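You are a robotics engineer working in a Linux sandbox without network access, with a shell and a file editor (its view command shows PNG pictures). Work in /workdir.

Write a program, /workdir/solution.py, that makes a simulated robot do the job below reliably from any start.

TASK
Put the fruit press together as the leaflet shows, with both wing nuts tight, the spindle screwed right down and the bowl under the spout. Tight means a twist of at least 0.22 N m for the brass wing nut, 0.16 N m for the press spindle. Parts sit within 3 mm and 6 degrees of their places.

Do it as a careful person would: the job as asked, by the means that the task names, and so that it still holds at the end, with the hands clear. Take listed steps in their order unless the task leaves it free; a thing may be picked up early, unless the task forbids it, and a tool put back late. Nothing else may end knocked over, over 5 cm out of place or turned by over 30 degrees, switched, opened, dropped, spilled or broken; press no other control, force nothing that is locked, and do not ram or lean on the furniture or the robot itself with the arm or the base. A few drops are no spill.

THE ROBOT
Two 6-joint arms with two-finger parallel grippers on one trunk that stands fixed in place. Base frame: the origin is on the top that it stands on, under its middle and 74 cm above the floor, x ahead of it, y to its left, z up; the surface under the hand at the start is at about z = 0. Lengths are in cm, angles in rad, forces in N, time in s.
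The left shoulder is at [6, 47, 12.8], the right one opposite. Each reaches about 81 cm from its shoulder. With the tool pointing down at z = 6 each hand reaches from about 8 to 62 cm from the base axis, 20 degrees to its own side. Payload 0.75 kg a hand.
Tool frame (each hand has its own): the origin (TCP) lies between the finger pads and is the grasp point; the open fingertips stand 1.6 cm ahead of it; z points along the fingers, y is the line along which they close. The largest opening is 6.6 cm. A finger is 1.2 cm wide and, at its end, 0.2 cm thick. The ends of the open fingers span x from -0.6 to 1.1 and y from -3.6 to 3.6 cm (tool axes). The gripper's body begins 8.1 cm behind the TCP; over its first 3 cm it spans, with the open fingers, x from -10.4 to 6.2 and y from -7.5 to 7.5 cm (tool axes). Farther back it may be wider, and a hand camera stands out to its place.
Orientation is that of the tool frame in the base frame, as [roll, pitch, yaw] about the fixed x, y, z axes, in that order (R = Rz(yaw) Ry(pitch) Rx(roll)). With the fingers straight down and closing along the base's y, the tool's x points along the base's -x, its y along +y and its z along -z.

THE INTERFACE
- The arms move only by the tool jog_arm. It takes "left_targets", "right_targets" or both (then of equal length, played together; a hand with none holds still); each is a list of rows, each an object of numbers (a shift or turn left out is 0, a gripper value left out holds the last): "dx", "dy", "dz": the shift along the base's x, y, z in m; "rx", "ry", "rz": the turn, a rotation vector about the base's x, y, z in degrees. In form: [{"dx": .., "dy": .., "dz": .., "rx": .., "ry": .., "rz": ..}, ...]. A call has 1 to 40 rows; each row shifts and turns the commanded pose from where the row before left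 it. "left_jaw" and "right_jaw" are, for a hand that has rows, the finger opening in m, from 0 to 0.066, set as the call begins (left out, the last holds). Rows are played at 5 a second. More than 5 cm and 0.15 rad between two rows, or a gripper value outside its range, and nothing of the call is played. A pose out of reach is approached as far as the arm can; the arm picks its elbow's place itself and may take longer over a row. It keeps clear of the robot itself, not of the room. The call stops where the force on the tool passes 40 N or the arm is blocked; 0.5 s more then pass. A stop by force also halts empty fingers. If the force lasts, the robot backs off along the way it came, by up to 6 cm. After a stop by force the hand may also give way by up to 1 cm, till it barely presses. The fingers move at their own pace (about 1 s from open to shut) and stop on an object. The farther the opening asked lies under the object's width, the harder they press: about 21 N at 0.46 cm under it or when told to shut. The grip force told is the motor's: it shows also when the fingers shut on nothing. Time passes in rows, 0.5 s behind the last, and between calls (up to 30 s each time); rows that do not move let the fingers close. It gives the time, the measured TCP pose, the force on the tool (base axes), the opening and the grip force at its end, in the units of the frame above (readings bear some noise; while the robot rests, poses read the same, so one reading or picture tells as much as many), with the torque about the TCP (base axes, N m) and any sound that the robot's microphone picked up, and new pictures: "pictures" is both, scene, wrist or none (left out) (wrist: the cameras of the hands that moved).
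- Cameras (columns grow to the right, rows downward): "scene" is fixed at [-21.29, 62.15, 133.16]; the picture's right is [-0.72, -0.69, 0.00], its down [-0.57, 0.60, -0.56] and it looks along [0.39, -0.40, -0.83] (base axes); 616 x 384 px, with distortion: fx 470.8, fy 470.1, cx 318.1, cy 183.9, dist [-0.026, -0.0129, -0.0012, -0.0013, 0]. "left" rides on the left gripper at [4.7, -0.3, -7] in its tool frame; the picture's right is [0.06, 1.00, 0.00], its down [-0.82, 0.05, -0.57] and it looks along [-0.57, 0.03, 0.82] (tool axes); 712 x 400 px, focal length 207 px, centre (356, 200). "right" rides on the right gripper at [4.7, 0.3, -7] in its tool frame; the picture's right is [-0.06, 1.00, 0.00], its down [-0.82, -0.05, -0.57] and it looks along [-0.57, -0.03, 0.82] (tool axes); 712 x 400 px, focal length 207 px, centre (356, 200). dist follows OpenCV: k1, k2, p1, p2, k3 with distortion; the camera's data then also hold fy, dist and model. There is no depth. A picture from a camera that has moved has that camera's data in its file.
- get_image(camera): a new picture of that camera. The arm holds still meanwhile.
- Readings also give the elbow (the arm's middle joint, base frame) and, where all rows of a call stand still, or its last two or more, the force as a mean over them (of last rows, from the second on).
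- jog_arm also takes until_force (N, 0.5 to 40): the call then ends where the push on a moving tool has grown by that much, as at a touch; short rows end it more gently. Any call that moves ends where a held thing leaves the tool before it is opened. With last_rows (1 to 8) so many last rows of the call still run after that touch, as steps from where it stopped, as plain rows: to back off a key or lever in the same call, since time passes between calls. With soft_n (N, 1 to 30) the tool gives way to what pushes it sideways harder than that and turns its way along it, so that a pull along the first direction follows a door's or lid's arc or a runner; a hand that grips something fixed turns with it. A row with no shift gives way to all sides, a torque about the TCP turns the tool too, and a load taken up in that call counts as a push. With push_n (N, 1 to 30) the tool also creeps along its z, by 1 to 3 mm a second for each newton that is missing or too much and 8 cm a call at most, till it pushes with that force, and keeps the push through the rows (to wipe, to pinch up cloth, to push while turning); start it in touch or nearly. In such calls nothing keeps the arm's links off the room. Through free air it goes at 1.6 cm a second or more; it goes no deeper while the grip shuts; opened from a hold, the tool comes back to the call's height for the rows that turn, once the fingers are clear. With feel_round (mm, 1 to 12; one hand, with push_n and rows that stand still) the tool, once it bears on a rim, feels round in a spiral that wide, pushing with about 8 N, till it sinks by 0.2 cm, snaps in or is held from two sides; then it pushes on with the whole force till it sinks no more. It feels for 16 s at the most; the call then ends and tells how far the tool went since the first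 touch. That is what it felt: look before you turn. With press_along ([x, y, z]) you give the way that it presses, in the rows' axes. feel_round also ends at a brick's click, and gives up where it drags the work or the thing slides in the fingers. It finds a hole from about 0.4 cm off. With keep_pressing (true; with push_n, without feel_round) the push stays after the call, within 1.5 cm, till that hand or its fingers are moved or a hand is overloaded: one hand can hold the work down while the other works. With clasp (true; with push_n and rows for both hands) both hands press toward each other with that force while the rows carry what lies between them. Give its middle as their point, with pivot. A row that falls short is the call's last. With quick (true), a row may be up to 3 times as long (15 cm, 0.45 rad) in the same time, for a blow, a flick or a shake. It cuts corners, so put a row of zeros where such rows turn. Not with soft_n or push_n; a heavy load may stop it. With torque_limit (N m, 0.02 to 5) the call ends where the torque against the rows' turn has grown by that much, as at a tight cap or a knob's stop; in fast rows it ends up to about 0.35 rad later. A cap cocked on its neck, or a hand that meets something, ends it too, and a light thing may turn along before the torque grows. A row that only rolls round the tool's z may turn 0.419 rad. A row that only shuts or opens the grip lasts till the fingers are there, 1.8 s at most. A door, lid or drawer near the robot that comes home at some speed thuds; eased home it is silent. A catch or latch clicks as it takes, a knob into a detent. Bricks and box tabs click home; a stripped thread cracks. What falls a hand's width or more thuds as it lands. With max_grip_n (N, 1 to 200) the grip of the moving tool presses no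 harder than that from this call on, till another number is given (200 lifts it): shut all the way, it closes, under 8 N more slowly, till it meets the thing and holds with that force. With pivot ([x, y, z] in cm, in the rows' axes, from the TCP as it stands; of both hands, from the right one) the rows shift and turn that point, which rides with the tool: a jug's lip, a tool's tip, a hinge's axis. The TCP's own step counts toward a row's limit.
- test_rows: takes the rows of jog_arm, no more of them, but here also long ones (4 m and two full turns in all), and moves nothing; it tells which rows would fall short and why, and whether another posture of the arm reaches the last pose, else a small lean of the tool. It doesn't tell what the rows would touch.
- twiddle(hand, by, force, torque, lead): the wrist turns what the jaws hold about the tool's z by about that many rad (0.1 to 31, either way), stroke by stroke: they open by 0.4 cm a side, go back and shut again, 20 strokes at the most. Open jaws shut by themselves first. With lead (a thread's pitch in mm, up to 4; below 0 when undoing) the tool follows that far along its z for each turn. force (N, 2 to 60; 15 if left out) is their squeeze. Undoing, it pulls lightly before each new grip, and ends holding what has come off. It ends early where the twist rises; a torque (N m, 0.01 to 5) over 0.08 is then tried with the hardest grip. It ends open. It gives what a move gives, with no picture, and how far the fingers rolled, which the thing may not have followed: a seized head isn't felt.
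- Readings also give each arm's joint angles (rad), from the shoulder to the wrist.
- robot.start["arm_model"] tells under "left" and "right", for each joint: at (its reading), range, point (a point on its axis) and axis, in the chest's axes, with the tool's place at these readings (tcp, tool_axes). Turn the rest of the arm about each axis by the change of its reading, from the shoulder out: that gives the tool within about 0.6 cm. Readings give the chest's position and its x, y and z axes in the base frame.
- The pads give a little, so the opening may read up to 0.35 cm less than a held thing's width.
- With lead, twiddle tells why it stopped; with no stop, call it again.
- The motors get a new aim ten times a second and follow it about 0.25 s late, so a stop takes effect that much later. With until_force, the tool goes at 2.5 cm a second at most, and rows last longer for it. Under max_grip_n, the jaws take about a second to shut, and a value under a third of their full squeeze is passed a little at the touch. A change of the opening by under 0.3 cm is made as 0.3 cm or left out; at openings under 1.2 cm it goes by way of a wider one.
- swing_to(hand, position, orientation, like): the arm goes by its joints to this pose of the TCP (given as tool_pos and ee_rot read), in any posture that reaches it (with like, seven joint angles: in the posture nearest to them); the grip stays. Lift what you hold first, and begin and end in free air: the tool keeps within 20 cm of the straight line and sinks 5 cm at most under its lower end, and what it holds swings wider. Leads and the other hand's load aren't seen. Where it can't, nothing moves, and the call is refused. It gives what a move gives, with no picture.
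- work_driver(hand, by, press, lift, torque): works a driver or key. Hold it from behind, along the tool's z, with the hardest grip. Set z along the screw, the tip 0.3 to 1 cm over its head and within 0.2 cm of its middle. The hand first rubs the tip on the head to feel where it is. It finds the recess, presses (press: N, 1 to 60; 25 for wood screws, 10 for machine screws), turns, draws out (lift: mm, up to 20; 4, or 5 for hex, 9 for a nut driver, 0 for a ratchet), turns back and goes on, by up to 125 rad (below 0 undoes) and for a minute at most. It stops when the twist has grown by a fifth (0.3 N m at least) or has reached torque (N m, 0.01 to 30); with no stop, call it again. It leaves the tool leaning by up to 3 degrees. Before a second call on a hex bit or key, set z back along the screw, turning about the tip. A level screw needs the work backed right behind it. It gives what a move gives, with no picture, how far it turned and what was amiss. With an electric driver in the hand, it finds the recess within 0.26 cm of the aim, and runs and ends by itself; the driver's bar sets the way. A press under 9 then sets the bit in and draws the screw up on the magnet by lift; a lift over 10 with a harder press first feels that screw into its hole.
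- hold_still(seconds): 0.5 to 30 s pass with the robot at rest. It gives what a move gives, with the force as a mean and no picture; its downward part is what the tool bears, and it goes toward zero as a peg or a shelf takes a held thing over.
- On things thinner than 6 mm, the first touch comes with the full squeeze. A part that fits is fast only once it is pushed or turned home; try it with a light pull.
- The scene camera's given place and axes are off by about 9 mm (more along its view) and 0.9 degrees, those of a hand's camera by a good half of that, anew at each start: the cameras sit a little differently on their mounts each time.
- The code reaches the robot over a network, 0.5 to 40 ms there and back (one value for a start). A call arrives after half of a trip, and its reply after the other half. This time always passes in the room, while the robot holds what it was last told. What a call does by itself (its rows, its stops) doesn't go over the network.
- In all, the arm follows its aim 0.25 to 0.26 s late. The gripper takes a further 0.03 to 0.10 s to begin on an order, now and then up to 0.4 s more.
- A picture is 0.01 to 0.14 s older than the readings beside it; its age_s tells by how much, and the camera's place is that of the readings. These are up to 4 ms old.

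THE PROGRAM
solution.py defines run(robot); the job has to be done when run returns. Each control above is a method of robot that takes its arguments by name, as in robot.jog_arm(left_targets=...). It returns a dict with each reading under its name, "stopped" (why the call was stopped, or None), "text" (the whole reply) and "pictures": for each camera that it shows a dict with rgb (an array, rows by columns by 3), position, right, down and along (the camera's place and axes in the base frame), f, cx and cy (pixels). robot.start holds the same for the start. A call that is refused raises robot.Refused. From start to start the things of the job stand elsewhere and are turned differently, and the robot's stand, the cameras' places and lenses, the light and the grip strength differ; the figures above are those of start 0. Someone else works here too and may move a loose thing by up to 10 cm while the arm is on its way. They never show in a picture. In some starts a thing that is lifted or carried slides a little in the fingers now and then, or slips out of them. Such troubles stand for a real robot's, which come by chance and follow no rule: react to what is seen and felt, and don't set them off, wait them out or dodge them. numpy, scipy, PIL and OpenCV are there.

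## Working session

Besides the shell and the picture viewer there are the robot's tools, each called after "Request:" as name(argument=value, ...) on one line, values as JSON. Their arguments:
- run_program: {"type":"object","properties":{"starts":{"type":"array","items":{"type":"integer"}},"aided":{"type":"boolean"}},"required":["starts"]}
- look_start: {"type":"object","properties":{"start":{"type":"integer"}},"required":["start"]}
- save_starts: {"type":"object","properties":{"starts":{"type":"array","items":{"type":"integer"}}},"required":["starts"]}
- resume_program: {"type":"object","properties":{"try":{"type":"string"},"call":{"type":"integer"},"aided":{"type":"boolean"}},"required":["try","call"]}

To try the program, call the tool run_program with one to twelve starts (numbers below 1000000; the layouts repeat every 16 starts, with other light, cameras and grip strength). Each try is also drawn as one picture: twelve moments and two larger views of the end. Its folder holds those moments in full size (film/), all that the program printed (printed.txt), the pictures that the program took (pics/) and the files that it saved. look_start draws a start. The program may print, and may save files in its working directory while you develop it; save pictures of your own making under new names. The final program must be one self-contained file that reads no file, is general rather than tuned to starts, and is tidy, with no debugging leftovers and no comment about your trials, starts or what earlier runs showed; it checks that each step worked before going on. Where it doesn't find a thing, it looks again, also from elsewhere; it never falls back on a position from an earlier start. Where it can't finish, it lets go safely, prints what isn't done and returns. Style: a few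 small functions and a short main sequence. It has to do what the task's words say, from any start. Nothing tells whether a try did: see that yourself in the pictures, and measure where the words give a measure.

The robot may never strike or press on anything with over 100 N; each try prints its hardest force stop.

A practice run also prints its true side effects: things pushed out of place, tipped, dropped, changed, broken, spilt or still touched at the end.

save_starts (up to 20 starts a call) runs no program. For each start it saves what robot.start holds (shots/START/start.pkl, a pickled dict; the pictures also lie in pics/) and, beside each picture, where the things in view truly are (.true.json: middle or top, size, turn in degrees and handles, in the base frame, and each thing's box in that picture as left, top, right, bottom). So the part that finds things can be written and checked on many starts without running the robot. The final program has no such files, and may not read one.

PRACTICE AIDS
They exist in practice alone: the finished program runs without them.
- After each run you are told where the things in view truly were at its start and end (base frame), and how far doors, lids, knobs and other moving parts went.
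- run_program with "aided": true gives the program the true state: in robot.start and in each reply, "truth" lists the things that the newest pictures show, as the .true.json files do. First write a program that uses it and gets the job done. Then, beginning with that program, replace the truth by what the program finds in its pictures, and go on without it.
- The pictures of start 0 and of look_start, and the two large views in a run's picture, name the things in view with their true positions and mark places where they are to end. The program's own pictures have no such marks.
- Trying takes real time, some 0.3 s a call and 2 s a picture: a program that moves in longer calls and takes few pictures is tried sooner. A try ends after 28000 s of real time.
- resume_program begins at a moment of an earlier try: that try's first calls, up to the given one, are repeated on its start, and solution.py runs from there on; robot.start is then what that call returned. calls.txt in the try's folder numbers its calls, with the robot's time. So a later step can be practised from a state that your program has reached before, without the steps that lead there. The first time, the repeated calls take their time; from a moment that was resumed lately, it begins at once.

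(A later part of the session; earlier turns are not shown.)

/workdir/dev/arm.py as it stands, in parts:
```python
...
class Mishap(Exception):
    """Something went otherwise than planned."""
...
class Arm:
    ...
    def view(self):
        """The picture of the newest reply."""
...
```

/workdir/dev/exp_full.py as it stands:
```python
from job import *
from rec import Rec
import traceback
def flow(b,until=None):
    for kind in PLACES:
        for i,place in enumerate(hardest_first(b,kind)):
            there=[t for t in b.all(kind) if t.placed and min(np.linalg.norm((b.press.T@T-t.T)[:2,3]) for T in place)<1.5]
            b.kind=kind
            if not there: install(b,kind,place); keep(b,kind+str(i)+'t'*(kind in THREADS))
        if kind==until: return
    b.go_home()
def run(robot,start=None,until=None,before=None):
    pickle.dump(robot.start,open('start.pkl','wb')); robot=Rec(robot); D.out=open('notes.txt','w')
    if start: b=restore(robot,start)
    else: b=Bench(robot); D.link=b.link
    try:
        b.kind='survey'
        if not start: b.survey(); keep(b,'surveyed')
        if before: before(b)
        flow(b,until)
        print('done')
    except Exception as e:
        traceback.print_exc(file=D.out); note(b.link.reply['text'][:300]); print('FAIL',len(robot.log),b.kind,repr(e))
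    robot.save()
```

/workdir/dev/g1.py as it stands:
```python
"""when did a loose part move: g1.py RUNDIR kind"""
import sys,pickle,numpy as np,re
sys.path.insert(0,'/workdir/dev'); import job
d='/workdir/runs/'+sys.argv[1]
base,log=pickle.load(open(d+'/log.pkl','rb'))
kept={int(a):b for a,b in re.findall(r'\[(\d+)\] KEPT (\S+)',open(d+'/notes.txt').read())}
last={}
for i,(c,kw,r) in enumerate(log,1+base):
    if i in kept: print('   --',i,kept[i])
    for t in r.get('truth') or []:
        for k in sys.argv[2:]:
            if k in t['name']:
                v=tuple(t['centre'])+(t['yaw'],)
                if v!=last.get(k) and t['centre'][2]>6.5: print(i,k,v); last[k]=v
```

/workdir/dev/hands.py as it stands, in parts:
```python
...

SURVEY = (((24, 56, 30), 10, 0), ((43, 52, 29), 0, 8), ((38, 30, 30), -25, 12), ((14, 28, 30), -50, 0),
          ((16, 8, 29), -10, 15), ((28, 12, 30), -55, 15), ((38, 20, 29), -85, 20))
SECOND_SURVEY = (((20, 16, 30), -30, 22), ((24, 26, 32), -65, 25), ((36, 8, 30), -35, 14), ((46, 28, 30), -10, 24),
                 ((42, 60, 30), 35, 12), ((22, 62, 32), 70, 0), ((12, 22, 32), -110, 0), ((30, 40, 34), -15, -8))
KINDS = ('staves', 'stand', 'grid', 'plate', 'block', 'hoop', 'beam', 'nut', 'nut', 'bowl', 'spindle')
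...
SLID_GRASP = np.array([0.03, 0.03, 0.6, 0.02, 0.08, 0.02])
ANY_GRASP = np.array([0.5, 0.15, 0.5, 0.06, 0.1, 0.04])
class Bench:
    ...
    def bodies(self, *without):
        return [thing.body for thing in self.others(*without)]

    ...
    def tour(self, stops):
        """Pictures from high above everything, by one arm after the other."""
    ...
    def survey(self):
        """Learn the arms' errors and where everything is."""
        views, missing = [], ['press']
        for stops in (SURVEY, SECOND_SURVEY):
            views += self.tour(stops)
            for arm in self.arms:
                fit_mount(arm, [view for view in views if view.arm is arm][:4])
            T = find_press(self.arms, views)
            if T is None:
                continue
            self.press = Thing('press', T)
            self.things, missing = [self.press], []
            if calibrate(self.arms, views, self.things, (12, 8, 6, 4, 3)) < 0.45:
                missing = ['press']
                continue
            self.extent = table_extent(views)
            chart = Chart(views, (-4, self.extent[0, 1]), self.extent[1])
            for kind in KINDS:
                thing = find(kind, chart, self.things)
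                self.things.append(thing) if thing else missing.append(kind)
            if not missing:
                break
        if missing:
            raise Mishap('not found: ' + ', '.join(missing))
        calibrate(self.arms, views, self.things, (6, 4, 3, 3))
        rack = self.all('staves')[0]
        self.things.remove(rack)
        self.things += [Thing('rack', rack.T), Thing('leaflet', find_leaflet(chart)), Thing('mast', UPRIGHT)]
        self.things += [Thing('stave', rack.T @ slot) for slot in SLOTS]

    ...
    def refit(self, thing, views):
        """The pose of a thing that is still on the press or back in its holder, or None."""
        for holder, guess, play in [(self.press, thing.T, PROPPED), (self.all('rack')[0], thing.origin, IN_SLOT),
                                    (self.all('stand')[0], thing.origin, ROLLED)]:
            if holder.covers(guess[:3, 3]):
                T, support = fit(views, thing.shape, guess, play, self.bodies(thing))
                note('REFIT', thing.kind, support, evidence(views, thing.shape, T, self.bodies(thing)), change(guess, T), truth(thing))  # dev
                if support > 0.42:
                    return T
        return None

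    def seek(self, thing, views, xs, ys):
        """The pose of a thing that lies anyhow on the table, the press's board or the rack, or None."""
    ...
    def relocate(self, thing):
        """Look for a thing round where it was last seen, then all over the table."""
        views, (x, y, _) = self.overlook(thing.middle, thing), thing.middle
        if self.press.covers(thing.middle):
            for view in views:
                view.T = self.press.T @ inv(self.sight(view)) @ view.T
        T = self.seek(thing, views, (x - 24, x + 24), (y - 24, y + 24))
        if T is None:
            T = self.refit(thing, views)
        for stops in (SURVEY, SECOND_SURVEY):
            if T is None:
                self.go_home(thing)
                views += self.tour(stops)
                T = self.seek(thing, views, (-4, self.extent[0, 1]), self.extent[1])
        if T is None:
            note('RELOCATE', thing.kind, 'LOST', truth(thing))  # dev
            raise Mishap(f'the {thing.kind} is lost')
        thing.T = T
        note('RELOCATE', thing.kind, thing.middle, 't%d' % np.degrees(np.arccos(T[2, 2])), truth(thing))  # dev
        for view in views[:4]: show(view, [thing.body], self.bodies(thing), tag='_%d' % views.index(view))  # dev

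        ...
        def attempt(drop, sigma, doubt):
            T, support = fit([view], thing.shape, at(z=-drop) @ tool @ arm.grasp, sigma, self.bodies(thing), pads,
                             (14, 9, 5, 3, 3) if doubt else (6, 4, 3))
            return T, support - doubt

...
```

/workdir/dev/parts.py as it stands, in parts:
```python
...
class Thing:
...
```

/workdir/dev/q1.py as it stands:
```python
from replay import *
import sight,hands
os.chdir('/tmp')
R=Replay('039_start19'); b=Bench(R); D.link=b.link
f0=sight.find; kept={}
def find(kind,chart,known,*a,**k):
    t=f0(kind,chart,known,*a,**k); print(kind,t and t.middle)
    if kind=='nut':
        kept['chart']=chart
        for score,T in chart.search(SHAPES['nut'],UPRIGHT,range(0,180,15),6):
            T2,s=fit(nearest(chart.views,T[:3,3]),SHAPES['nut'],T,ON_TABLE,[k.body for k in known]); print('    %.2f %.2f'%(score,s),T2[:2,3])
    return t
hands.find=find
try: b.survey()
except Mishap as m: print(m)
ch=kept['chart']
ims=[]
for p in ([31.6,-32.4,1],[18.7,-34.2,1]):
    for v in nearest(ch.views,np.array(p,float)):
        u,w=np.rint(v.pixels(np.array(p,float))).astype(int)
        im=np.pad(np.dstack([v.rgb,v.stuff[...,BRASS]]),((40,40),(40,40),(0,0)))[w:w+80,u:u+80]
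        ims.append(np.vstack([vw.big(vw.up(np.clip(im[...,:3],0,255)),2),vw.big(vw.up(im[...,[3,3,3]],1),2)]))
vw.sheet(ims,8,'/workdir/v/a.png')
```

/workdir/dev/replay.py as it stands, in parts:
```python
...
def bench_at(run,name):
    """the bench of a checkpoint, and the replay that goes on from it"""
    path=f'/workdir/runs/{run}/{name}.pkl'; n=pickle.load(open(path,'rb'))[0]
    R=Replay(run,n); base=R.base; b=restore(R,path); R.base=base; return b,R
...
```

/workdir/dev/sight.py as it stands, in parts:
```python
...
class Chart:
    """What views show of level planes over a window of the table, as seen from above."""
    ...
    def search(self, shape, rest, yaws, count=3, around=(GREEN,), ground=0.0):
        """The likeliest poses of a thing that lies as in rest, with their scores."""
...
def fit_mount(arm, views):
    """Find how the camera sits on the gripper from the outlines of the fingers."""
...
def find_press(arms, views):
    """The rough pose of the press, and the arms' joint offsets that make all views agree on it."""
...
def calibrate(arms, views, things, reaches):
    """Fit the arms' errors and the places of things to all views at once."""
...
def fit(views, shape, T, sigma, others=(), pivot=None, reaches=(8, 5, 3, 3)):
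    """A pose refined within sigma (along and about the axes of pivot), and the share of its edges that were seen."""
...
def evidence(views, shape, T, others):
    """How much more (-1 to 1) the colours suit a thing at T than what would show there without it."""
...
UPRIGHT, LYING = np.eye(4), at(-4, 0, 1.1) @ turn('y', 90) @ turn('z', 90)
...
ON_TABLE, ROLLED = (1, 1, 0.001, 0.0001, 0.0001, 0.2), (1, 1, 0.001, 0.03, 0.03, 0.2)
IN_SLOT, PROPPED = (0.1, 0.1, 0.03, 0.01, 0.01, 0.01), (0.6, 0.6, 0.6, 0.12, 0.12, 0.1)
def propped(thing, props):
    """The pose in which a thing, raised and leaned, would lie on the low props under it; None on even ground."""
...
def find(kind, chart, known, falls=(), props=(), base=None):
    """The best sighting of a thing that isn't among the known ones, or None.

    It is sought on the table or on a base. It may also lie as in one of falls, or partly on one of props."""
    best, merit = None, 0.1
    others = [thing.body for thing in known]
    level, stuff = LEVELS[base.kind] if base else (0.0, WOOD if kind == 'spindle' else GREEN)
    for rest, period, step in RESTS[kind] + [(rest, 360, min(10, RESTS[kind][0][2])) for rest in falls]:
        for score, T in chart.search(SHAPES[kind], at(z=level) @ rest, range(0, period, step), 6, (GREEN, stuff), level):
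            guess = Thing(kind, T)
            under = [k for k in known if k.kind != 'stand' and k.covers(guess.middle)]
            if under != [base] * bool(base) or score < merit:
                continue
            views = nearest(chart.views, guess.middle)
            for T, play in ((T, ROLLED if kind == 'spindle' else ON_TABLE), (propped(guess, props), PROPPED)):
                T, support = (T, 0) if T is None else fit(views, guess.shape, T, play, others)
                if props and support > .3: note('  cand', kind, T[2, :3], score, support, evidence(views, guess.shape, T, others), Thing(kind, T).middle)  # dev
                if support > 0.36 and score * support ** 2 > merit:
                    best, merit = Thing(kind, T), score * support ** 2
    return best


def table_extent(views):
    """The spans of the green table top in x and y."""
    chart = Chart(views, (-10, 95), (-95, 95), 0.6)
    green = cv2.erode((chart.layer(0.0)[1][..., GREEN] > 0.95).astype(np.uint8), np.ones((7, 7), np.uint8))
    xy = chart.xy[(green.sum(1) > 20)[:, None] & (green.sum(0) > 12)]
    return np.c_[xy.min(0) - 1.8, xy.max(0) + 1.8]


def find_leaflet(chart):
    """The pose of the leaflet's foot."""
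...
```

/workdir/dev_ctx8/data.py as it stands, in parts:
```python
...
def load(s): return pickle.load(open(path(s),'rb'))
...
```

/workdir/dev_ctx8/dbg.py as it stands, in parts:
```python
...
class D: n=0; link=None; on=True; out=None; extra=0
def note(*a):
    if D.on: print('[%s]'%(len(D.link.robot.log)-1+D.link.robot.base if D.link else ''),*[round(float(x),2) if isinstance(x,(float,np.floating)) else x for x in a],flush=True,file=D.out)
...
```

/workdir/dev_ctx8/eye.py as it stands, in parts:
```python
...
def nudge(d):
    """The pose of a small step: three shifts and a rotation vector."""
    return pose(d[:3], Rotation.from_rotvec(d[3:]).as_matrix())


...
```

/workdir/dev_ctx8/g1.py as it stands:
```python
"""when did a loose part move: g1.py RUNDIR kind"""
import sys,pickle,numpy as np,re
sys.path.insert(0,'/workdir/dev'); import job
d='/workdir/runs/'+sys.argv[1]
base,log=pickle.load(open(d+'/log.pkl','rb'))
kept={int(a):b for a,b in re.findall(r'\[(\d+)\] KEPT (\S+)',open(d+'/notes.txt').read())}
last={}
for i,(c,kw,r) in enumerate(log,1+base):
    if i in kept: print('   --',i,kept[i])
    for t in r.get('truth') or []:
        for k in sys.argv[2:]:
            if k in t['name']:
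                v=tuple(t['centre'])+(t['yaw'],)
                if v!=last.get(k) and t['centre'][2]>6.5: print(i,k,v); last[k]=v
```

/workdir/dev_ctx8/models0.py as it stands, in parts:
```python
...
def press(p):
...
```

```bash
cd /workdir/runs; awk '/^\[67[0-9]\]|^\[6[89][0-9]\]|^\[70[0-9]\]/' 039_start21/notes.txt | grep -vE "press 0|travel" | cut -c1-150 | tail -32; echo; awk '/^\[69[0-9]\]|^\[7[012][0-9]\]/' 039_start31/notes.txt | grep -vE "press 0|travel|cand" | cut -c1-150 | tail -28
```

```text
[670] hover [ 0.7  0.6  0.6 -0.2 -0.8  0.1] T [-0.1 11.7 20.3] y-120 t1 f19.2
[671] lower -0.15 [ 0.8  1.1  3.8  0.5 -0.4  0.5] [3.  6.6 4.3] T [ 0.  11.8 19.7] y-119 t0 f18.6
[673] held [0.48 0.45 0.34 0.39] [-0.  -0.1 -0.2 -0.   0.  -0.1] hang -1.2 t0
[678] hover [ 0.5  0.4  2.5  0.  -0.5 -0. ] T [ 0.  11.9 20.5] y-101 t1 f19.4
[679] lower -0.15 [ 0.5  0.1  6.   0.6 -0.4 -0. ] [2.  3.4 1.4] T [ 0.  11.8 19.9] y-101 t2 f18.8
[681] held [0.29 0.26 0.18 0.17] [-0.1 -0.1 -0.7  0.   0.  -0. ] hang -1.1 t2
[686] hover [-0.4  0.1  1.8  0.1  0.2  0.1] T [ 0.1 12.  20.4] y-101 t1 f19.3
[687] lower -0.15 [ 0.2  1.4 11.3  1.1 -1.   0.1] [1.  1.4 8.9] T [ 0.1 12.1 20.4] y-101 t2 f19.2
[689] held [0.26 0.24 0.23 0.18] [-0.  -0.1 -0.1  0.1  0.   0. ] hang -1.2 t1
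[694] hover [-0.8 -0.4 -1.4 -0.2 -0.1  0.2] T [ 0.1 11.8 20. ] y-100 t0 f19.0
[695] lower -0.15 [-1.3 -0.   4.3  0.5 -0.  -0.1] [ -7.3 -10.   10.7] T [ 0.  11.8 19.7] y-100 t0 f18.6
[697] held [0.23 0.22 0.16 0.14] [-0.  0. -0.  0.  0.  0.] hang -1.2 t0
[697] MISHAP the nut is not in the fingers as it should be T [41.  11.8 19.7] y-100 t0 f18.6
[700] SLID [0.27 0.28 0.18 0.33] [ -6.5   1.7   1.7   9.3 -11.6  -3.6] hang -1.4 t8
[702] hover [ 1.5  0.2  0.1 -0.   0.  -0.4] T [-24.2  14.9   1.2] y-45 t9 f0.0
[703] lower -0.1 [ 0.6  1.8  5.2  0.5  0.  -0.3] [ 0.7 -2.2  6.6] T [-24.3  15.    1.2] y-45 t8 f0.0
[706] spot nut 0.48 [-3.1  8.8  0.5  0.1 -0.1  9.3]
[706] PLAN nut 4.06 left 1.84 tilt 8 [ 0.   11.81 18.65] up1.0 True
[709] spot nut 0.64 [ 7.6 -9.6  0.7 -0.  -0.   6.5]

[693] measure nut 0.6 [  0.   -11.88  17.81] 17.31 0.44 T [  0.  -11.8  19. ] y-163 t0 f17.9
[697] fork 0 [-1.5 -1.   3.6 -0.2 -0.  -0.1] -140.62
[698] !! '' stopped in row 10 (right hand): the torque grew by the amount asked; the commanded pose is now the measured one []
[698] turned 3.4 [-2.2  0.   2.3] [-0.2  0.5  0.1] [-0.04, 0.05, -0.02] 1.99
[702] measure nut 0.61 [ -0.05 -11.89  17.77] 9.54 0.27 T [  0.  -11.8  19. ] y-170 t0 f17.9
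[702] KEPT nut0t
[702] PLAN nut 15.57 right 1.84 tilt 56 [ 0.   11.81 18.65] up1.0 True
[705] spot nut 0.66 [-1.8  4.3 -1.8 -0.1 -0.  -0.4]
[707] spot nut 0.61 [ 1.  -1.3 -2.6 -0.3 -0.2  0. ]
[710] at grasp [-0.8 -0.5 -0.1  0.1 -0.1 -0.1] [-0.6  0.1  0.8]
[712] width 1.67
[714] SLID [0.43 0.5  0.24 0.52] [-0.3  1.1  0.7  0.1 -0.5 -7.4] hang -0.9 t1
[717] held [0.24 0.24 0.21 0.18] [-0.1 -0.1 -0.9  0.   0.  -0.1] hang -1.6 t13
[717] MISHAP the nut is not in the fingers as it should be T [36.  -6.8 19. ] y-170 t0 f17.9
[720] !! '' stopped in row 10 (right hand): the held thing left the tool; the commanded pose is now the measured one ['heard: thud']
```

```bash
cd /workdir/dev; python - <<'E'
from replay import *
for s in (19,30,16):
    base,log=pickle.load(open(f'/workdir/runs/039_start{s}/log.pkl','rb'))
    for i in ([10,11,32,33,34,35] if s==19 else [10,11]):
        c,kw,r=log[i]; print(s,i+1,r['right_tool_pos'],r['right_force'],r['stopped'])
    if s!=19: b=pickle.load(open(f'/workdir/runs/039_start{s}/surveyed.pkl','rb'))[1]; print(b.extent,b.press.T[:2,3])
E
cd ../runs; grep -B7 "missed the hoop" 039_start21/notes.txt | cut -c1-150; grep -B8 "missed the beam" 039_start27/notes.txt | cut -c1-150;  grep -B5 -A8 "no free way" 039_start28/notes.txt | cut -c1-150; grep -B3 "near the robot's body" 039_start26/notes.txt | head -4 | cut -c1-150
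```

```text
19 11 [24.25, -56.19, 29.95] [-1.7, 0.2, -2.6] None
19 12 [42.78, -52.25, 28.89] [-4.1, 0.0, -3.4] None
19 33 [45.81, -28.18, 27.84] [2.3, 2.1, 1.5] None
19 34 [41.81, -58.6, 27.98] [7.3, 6.3, 2.7] None
19 35 [36.54, -57.55, 28.42] [-3.2, 1.2, -2.3] stopped in row 5 (right hand): the arm was blocked; the commanded pose is now the measured one
19 36 [12.98, -21.69, 29.47] [0.5, 2.7, 2.2] None
30 11 [24.27, -56.01, 29.97] [-1.4, 1.3, -2.5] None
30 12 [43.01, -52.25, 28.82] [-3.1, 0.5, -2.5] None
[[ -5.8  77. ]
 [-55.4  76.6]] [41.12 10.77]
16 11 [24.19, -56.07, 30.0] [-0.3, 0.6, -2.4] None
16 12 [43.05, -51.75, 28.82] [-2.8, 0.0, -3.7] None
[[ -7.   76.4]
 [-75.8  56.8]] [40.2  -9.32]
[385] KEPT stave7
[385] PLAN hoop 4.05 left 1.15 tilt 8 [ 0.  0. 13.] up1.0 True
[385] travel left [0.4, 2.1, 3.1] 35
[387] spot hoop 0.54 [ 0.8  0.2 -3.6 -0.2  0.5  0.4]
[389] spot hoop 0.42 [ 0.4 -0.2 -1.9  1.3  0.1 -0. ]
[397] at grasp [-0.6 -0.1 -1.5 -0.3  0.6 -0.1] [-4.  -0.6 -0.2]
[399] width 0.0
[401] MISHAP the fingers missed the hoop T [65.9 53.7  0.9] y107 t0 f0.0
[441] spot beam 0.63 [ 0.7 -0.3  2.6 -0.1  0.1 -0. ]
[441] PLAN beam 4.16 left 3 tilt 16 [ 0.    0.   16.51] up1.0 True
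[441] travel right [1.0, 3.0] 20
[442] travel left [1.2, 1.2, 1.2] 48
[445] spot beam 0.62 [ 0.3 -0.   1.1 -0.1 -0.  -0.2]
[447] spot beam 0.64 [ 0.   0.   1.7 -0.2 -0.  -0.1]
[452] at grasp [-0.8  4.5 -3.2  1.3  0.7  0.6] [-0.4  5.3  0.2]
[452] width 4.81
[454] MISHAP the fingers missed the beam T [ 17.1 -11.7   1.1] y-60 t0 f0.0
[408] spot stave 0.65 [ 3.6  0.8 -1.1  0.3  0.2 -0. ]
[410] spot stave 0.66 [-3.  -0.3  1.6  0.2 -0.1 -0.2]
[418] at grasp [ 0.5  1.3 -1.4 -0.   0.   0.1] [0.1 0.5 0.7]
[420] width 1.09
[422] held [0.64 0.63 0.6  0.5 ] [ 1.  -0.2  0.   0.7 -0.4  0.5] hang -4.0 t1
[422] MISHAP no free way T [32.8 32.3  7.7] y-86 t1 f3.7
[423] travel left [1.8, 2.1] 11
[425] held [0.63 0.62 0.52 0.53] [-0.1 -0.   0.1 -0.2 -0.  -0.2] hang -4.0 t1
[427] hover [-1.4  0.2 -0.8  0.3  0.2 -0.1] T [-20.6  30.2   4.3] y-59 t1 f0.3
[428] lower -0.1 [ 0.3 -1.   1.4 -0.1 -0.  -0. ] [-4.6 -0.5  9.9] T [-20.4  30.2   4. ] y-59 t1 f0.0
[431] spot stave 0.7 [ 0.3 -0.2  0.8  0.3 -0.   0.5]
[431] PLAN stave 8.81 left 1.2 tilt 32 [-2.61 -6.29  6.4 ] up1.0 True
[431] travel left [1.9, 3.0, 3.1] 34
[433] spot stave 0.7 [-0.7 -0.5  0.8 -0.1 -0.1  0.8]
[690] KEPT nut0t
[690] PLAN nut 15.64 right 1.84 tilt 40 [ 0.   11.81 18.65] up1.0 True
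[690] travel right [1.9, 2.0, 1.2] 40
[691] !! '' stopped in row 40 (right hand): the arm was blocked (arm near the robot's body); the commanded pose is now the measured one []
```

```bash
cd /workdir/runs; grep -E "measure (hoop|bowl)" 03[179]_*/notes.txt | sed 's/.notes.txt//' | cut -c1-130 | sort -k3,3 -s; grep -B6 "measure hoop" 039_start25/notes.txt | cut -c1-140; cd ../dev; python g1.py 039_start25 hoop | tail -12
```

```text
031_start6:[1234] measure bowl 0.61 [-12.74  -0.07   1.45] 120.22 0.35 T [-12.7  -0.1   3.1] y163 t0 f1.4
031_start7:[1116] measure bowl 0.57 [-12.61   0.01   1.41] 1.72 0.32 T [-12.6   0.    3.1] y-118 t0 f1.4
031_start8:[1384] measure bowl 0.52 [-12.87   0.14   1.47] -0.35 0.08 T [-12.8   0.2   3.1] y-180 t0 f1.4
031_start9:[1007] measure bowl 0.64 [-12.8   -0.     1.43] -0.7 0.4 T [-12.7   0.    3.1] y-96 t0 f1.4
037_start14:[1349] measure bowl 0.64 [-12.75  -0.03   1.44] 73.88 0.37 T [-12.7  -0.1   3.1] y-16 t0 f1.4
039_start18:[1313] measure bowl 0.6 [-12.75  -0.03   1.45] 0.85 0.54 T [-12.6   0.    3.1] y15 t0 f1.4
039_start21:[1138] measure bowl 0.61 [-12.75  -0.16   1.47] -0.42 0.4 T [-12.7  -0.1   3.1] y150 t0 f1.4
039_start25:[1146] measure bowl 0.61 [-12.85   0.07   1.46] 1.04 0.58 T [-12.7   0.    3.1] y-92 t0 f1.4
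039_start26:[1099] measure bowl 0.6 [-12.81   0.02   1.43] 148.38 0.28 T [-12.8   0.    3.1] y152 t0 f1.4
039_start28:[1214] measure bowl 0.62 [-12.86   0.07   1.47] 44.39 0.14 T [-12.8   0.1   3.1] y145 t0 f1.4
039_start29:[966] measure bowl 0.64 [-12.67  -0.01   1.46] 135.02 0.21 T [-12.6  -0.1   3.1] y-35 t0 f1.4
039_start30:[1102] measure bowl 0.61 [-12.76  -0.04   1.45] 90.85 0.34 T [-12.7   0.    3.1] y7 t0 f1.4
039_start31:[1164] measure bowl 0.62 [-12.75   0.07   1.46] -0.78 0.66 T [-12.7   0.1   3.1] y-135 t0 f1.4
031_start10:[464] measure hoop 0.64 [-0.13  0.02 13.04] 22.72 0.37 T [-0.1  0.  13.9] y-23 t0 f13.0
031_start6:[402] measure hoop 0.67 [ 0.01  0.11 13.  ] 22.63 0.18 T [ 0.   0.1 13.9] y-67 t0 f13.0
031_start7:[455] measure hoop 0.64 [-0.17  0.18 13.04] 22.43 0.15 T [-0.2  0.1 13.9] y-158 t0 f13.0
031_start8:[674] measure hoop 0.64 [-0.01  0.1  12.99] 22.01 0.29 T [ 0.   0.1 13.9] y-23 t0 f13.0
031_start9:[444] measure hoop 0.66 [ 0.15 -0.1  13.02] 22.72 0.56 T [ 0.1 -0.1 13.9] y23 t0 f13.0
037_start11:[499] measure hoop 0.57 [ 0.06 -0.18 13.01] 22.48 0.27 T [ 0.1 -0.2 13.9] y-157 t0 f13.0
037_start12:[484] measure hoop 0.64 [ 0.11  0.03 13.07] -156.79 0.08 T [ 0.1  0.1 13.9] y23 t0 f13.0
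037_start13:[574] measure hoop 0.61 [ 0.24 -0.13 12.97] 22.92 0.54 T [ 0.2 -0.1 13.9] y158 t0 f13.0
037_start14:[400] measure hoop 0.69 [-0.14  0.08 13.02] 22.5 0.08 T [-0.1  0.  13.9] y68 t0 f13.0
037_start15:[407] measure hoop 0.63 [-0.03  0.05 13.  ] 22.75 0.27 T [ 0.   0.  13.9] y158 t0 f13.0
039_start18:[509] measure hoop 0.57 [-0.11 -0.03 13.  ] 22.05 0.37 T [-0.1 -0.1 13.9] y112 t0 f13.0
039_start21:[433] measure hoop 0.6 [ 0.02  0.03 13.02] -22.71 0.37 T [ 0.   0.1 13.9] y67 t0 f13.0
039_start25:[419] measure hoop 0.64 [-0.11  0.28 13.04] 22.57 0.6 T [-0.1  0.3 13.9] y22 t0 f13.0
039_start26:[477] measure hoop 0.66 [ 0.02  0.1  13.08] 22.37 0.27 T [ 0.   0.1 13.9] y-22 t0 f13.0
039_start27:[419] measure hoop 0.7 [-0.06 -0.04 12.96] 22.17 0.12 T [-0.1 -0.1 13.9] y-158 t0 f13.0
039_start28:[493] measure hoop 0.68 [ 0.05  0.15 13.01] -112.22 0.52 T [ 0.   0.1 13.9] y157 t0 f13.0
039_start29:[412] measure hoop 0.67 [-0.01  0.04 12.95] 22.08 0.54 T [ 0.   0.  13.9] y157 t0 f13.0
039_start30:[370] measure hoop 0.67 [ 0.1   0.06 13.01] 22.47 0.3 T [ 0.1  0.  13.9] y68 t0 f13.0
039_start31:[437] measure hoop 0.66 [ 0.07  0.24 13.03] 22.71 0.38 T [ 0.1  0.2 13.9] y158 t0 f13.0
[410] hover [-1.3 -0.8 -8.2  0.8  0.9 -0.1] T [ 0.  -0.1 15.4] y23 t2 f14.2
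[411] held [0.61 0.59 0.54 0.51] [-0.   0.  -0.  -0.1 -0.   0. ] hang -2.1 t2
[411] press 0.53 [ 0.3  0.6  3.7 -0.2 -0.1  0.1]
[415] hover [ 0.2  1.4  0.   0.1  0.1 -0.1] T [ 0.   0.1 15.6] y22 t0 f14.7
[416] lower 0.7 [-0.2  0.3  5.6 -0.1  0.1 -0.2] [ 2.1 -1.5 -0.1] T [ 0.   0.  14.5] y22 t0 f13.6
[419] press 0.46 [ 0.2  0.8  2.9 -0.2 -0.1 -0. ]
[419] measure hoop 0.64 [-0.11  0.28 13.04] 22.57 0.6 T [-0.1  0.3 13.9] y22 t0 f13.0
416 hoop (41.0, 0.0, 14.5, 22.0)
417 hoop (41.0, 0.0, 13.9, 22.0)
418 hoop (40.9, 0.3, 13.9, 22.0)
   -- 419 hoop0
   -- 476 beam0
   -- 511 nut_in0
   -- 652 nut0t
   -- 702 nut_in1
   -- 873 nut1t
   -- 905 spindle_in0
   -- 1117 spindle0t
   -- 1146 bowl0
```

View /workdir/start0/pics/000_right.png

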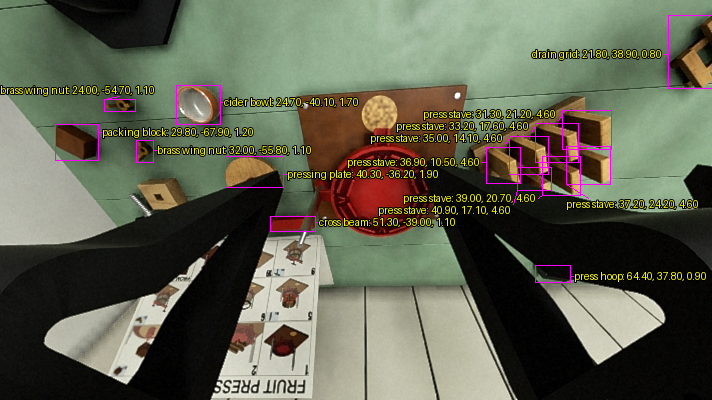

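```bash
cd /workdir/dev; for r in 039_start31 037_start13 031_start7 037_start11 039_start28; do python g1.py $r hoop | grep -B4 -A3 "hoop0" | tr '\n' ' '; echo; done; python - <<'E'
from replay import *
for run,c in (('039_start25',418),('039_start31',436)):
    base,log=pickle.load(open(f'/workdir/runs/{run}/log.pkl','rb'))
    for i in range(c-3,c+1):
        _,kw,r=log[i]; h='left'; print(i+1,r[h+'_tool_pos'],r[h+'_gripper_width'],r[h+'_force'],[(t['centre'],t['tilt']) for t in r['truth'] if 'stave' in t['name'] and t['tilt']>0 and t['centre'][2]>9])
E
```

```text
432 hoop (36.0, 5.1, 15.3, 158.0) 433 hoop (36.0, 5.0, 15.6, 158.0) 434 hoop (36.0, 5.0, 14.4, 158.0) 435 hoop (36.1, 5.2, 13.9, 158.0)    -- 437 hoop0    -- 514 beam0    -- 546 nut_in0    -- 702 nut0t 
570 hoop (31.1, 4.8, 15.6, 158.0) 571 hoop (31.2, 4.8, 14.6, 158.0) 572 hoop (30.8, 4.7, 13.9, 158.0) 573 hoop (31.2, 4.9, 13.9, 158.0)    -- 574 hoop0 
450 hoop (40.9, 10.1, 15.6, -158.0) 451 hoop (41.0, 10.0, 15.8, -158.0) 452 hoop (40.8, 10.2, 14.7, -158.0) 453 hoop (40.8, 10.1, 13.9, -158.0)    -- 455 hoop0    -- 511 beam0    -- 536 nut0    -- 726 nut0t 
495 hoop (36.0, 5.0, 15.7, -157.0) 496 hoop (36.0, 4.9, 14.6, -157.0) 497 hoop (36.1, 4.7, 13.9, -158.0) 498 hoop (36.1, 4.8, 13.9, -157.0)    -- 499 hoop0 
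488 hoop (41.1, -0.1, 15.7, 157.0) 489 hoop (40.9, 0.2, 15.3, 157.0) 490 hoop (41.0, 0.2, 14.6, 157.0) 491 hoop (41.0, 0.1, 13.9, 157.0)    -- 493 hoop0    -- 574 beam0    -- 616 nut_in0    -- 759 nut0t 
416 [38.09, 6.09, 16.12] 1.12 [2.1, -1.5, -0.1] []
417 [38.09, 6.09, 16.15] 2.83 [2.4, -3.0, 0.8] [([38.4, 6.1, 10.4], 3)]
418 [37.85, 5.96, 20.16] 2.83 [-2.8, 5.2, -2.0] [([38.5, -6.2, 10.4], 1), ([43.6, -6.2, 10.4], 2), ([47.3, -2.6, 10.4], 1)]
419 [37.85, 5.95, 20.17] 2.83 [-3.6, 4.9, -2.5] [([38.5, -6.2, 10.4], 1), ([43.6, -6.2, 10.4], 2), ([47.3, -2.6, 10.4], 1)]
434 [39.39, 12.67, 15.9] 1.12 [0.9, -0.6, 0.2] []
435 [39.43, 12.61, 15.92] 2.82 [3.5, -2.2, 0.4] [([38.6, -1.3, 10.4], 1), ([33.4, -1.2, 10.4], 2), ([29.7, 2.4, 10.4], 1)]
436 [39.16, 12.64, 18.95] 2.82 [-0.6, 0.5, -2.1] [([38.6, -1.3, 10.4], 1), ([33.4, -1.2, 10.4], 2), ([29.7, 2.4, 10.4], 1)]
437 [39.16, 12.63, 18.98] 2.82 [0.0, 0.3, -1.7] [([38.6, -1.3, 10.4], 1), ([33.4, -1.2, 10.4], 2), ([29.7, 2.4, 10.4], 1)]
```

```bash
cd /workdir/dev; python - <<'E'
import re
def sub(f,a,b):
    s=open(f).read(); assert s.count(a)==1,(f,a); open(f,'w').write(s.replace(a,b))
# find: evidence gate
s=open('sight.py').read()
m=re.search(r"            for T, play in \(\(T, ROLLED.*?    return best\n",s,re.S)
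new='''            for T, play in ((T, ROLLED if kind == 'spindle' else ON_TABLE), (propped(guess, props), PROPPED)):
                T, support = (T, 0) if T is None else fit(views, guess.shape, T, play, others)
                if props and support > .3: note('  cand', kind, T[2, :3], score, support, evidence(views, guess.shape, T, others), Thing(kind, T).middle)  # dev
                if support > 0.32 and score * support ** 2 > merit and evidence(views, guess.shape, T, others) > 0.22:
                    best, merit = Thing(kind, T), score * support ** 2
    return best
'''
open('sight.py','w').write(s.replace(m.group(0),new))
sub('sight.py',"best, merit = None, 0.1","best, merit = None, 0.07")
# survey
sub('hands.py',"SURVEY = (((24, 56, 30), 10, 0),","SURVEY = (((24, 53, 30), 15, 0),")
sub('hands.py',"((42, 60, 30), 35, 12), ((22, 62, 32), 70, 0),","((42, 50, 30), 45, 20), ((22, 50, 32), 70, 20),")
s=open('hands.py').read()
m=re.search(r"    def survey\(self\).*?        rack = self",s,re.S)
new='''    def locate(self, views):
        """Learn the arms' errors and the places of things from views; returns what wasn't found."""
        for arm in self.arms:
            fit_mount(arm, [view for view in views if view.arm is arm][:4])
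        self.press = Thing('press', find_press(self.arms, views))
        self.things, missing = [self.press], list(KINDS)
        if self.press.T is None or calibrate(self.arms, views, self.things, (12, 8, 6, 4, 3)) < 0.45:
            return ['press']
        self.extent = table_extent(views)
        for _ in range(2):
            chart = Chart(views, (-4, self.extent[0, 1]), self.extent[1])
            for kind in list(missing):
                thing = find(kind, chart, self.things)
                if thing:
                    self.things.append(thing)
                    missing.remove(kind)
            calibrate(self.arms, views, self.things, (8, 5, 3, 3))
            if not missing:
                self.things.append(Thing('leaflet', find_leaflet(chart)))
                break
        return missing

    def survey(self):
        """Look over the table, a second time from elsewhere if something is missing."""
        views = self.tour(SURVEY)
        missing = self.locate(views) and self.locate(views + self.tour(SECOND_SURVEY))
        if missing:
            raise Mishap('not found: ' + ', '.join(missing))
        rack = self'''
s=s.replace(m.group(0),new).replace("[Thing('rack', rack.T), Thing('leaflet', find_leaflet(chart)), Thing('mast', UPRIGHT)]","[Thing('rack', rack.T), Thing('mast', UPRIGHT)]")
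open('hands.py','w').write(s)
sub('hands.py',"                if support > 0.42:\n","                if support > 0.42 and evidence(views, thing.shape, T, self.bodies(thing)) > 0.22:\n")
sub('hands.py','''        T = self.seek(thing, views, (x - 24, x + 24), (y - 24, y + 24))
        if T is None:
            T = self.refit(thing, views)
''','''        T = self.refit(thing, views)
        if T is None:
            T = self.seek(thing, views, (x - 24, x + 24), (y - 24, y + 24))
''')
# inspect
s=open('hands.py').read()
m=re.search(r"        def attempt\(drop.*?        T, support = max\(fits, key=lambda found: found\[1\]\)\n",s,re.S)
new='''        def attempt(sigma, doubt, drop=0.0, pitch=0.0, yaw=0.0):
            guess = pads @ nudge([0, 0, drop, 0, pitch, yaw]) @ inv(pads) @ tool @ arm.grasp
            reaches = (14, 9, 5, 3, 3) if doubt else (6, 4, 3)
            T, support = fit([view], thing.shape, guess, sigma, self.bodies(thing), pads, reaches)
            return T, support - doubt

        fits = [attempt(play, 0), attempt(SLID_GRASP, 0.03), attempt(SLID_GRASP, 0.03, 0.7)]
        fits.append(attempt(ANY_GRASP, 0.1, 0.3))
        if max(support for _, support in fits) < 0.42:
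            fits += [attempt(ANY_GRASP, 0.1, 0, *turned) for turned in itertools.product((-0.25, 0, 0.25), repeat=2)]
        T, support = max(fits, key=lambda found: found[1])
'''
open('hands.py','w').write(s.replace(m.group(0),new))
E
cat > q4.py <<'E'
"""replay from a checkpoint, printing notes in a range of calls: q4.py RUN CHECKPOINT A B"""
from replay import *
import exp_full,hands,job,sys,io
os.chdir('/tmp')
b,R=bench_at(*sys.argv[1:3]); A,B=map(int,sys.argv[3:5]); D.out=io.StringIO()
job.keep=exp_full.keep=lambda *a:None
jog=R.jog_arm; sh=hands.show
def jog_arm(**kw):
    n=len(R.log)+R.base
    D.out=None if n>=A else D.out; hands.show=sh if n>=A else lambda *a,**k:None
    if n>B: sys.exit()
    return jog(**kw)
R.jog_arm=jog_arm
exp_full.flow(b)
E
(python q4.py 039_start21 nut0t 660 697 2>&1| grep -E "held|SLID|Err"; echo) & (python q4.py 039_start31 nut0t 712 717 2>&1 | grep -E "held|SLID|Err" >/tmp/x); wait; cat /tmp/x; python q1.py | grep -v "^    "
```

```text
[666] held [0.51 0.48 0.48 0.41] [ 0. -0.  0.  0.  0. -0.] hang -1.2 t1
[673] held [0.48 0.45 0.34 0.39] [-0.  -0.1 -0.2 -0.   0.  -0.1] hang -1.2 t0
[681] SLID [0.29 0.26 0.16 0.18 0.46 0.21 0.18 0.46 0.17 0.24 0.32 0.27 0.27] [ -3.    0.3  -0.    0.1  -0.3 -19.1] hang -1.1 t2
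[689] held [0.53 0.5  0.5  0.43] [-0.  0.  0.  0.  0. -0.] hang -1.2 t1
AssertionError: ('diverged', 697, dict_keys(['right_targets', 'pictures']), dict_keys(['right_targets']))

[714] SLID [0.43 0.5  0.23 0.52] [-0.3  1.1  0.7  0.1 -0.6 -7.4] hang -0.9 t1
[717] SLID [0.24 0.24 0.21 0.18 0.2  0.18 0.22 0.47 0.19 0.22 0.47 0.2  0.26] [ -3.3   0.1   0.8  -1.   12.5 -12.6] hang -1.6 t13
staves [44.7  37.11  4.3 ]
stand None
grid [22.04 41.98  0.78]
plate [ 40.21 -12.45   1.9 ]
block [ 21.87 -19.78   1.21]
hoop [57.69 61.11  0.85]
beam [ 52.34 -24.73   1.1 ]
nut [ 18.89 -33.76   1.04]
nut None
bowl [ 23.71 -10.73   1.66]
spindle [ 51.08 -45.11   1.02]
stand [ 42.09 -35.86   1.5 ]
nut [ 32.   -31.64   1.04]
```

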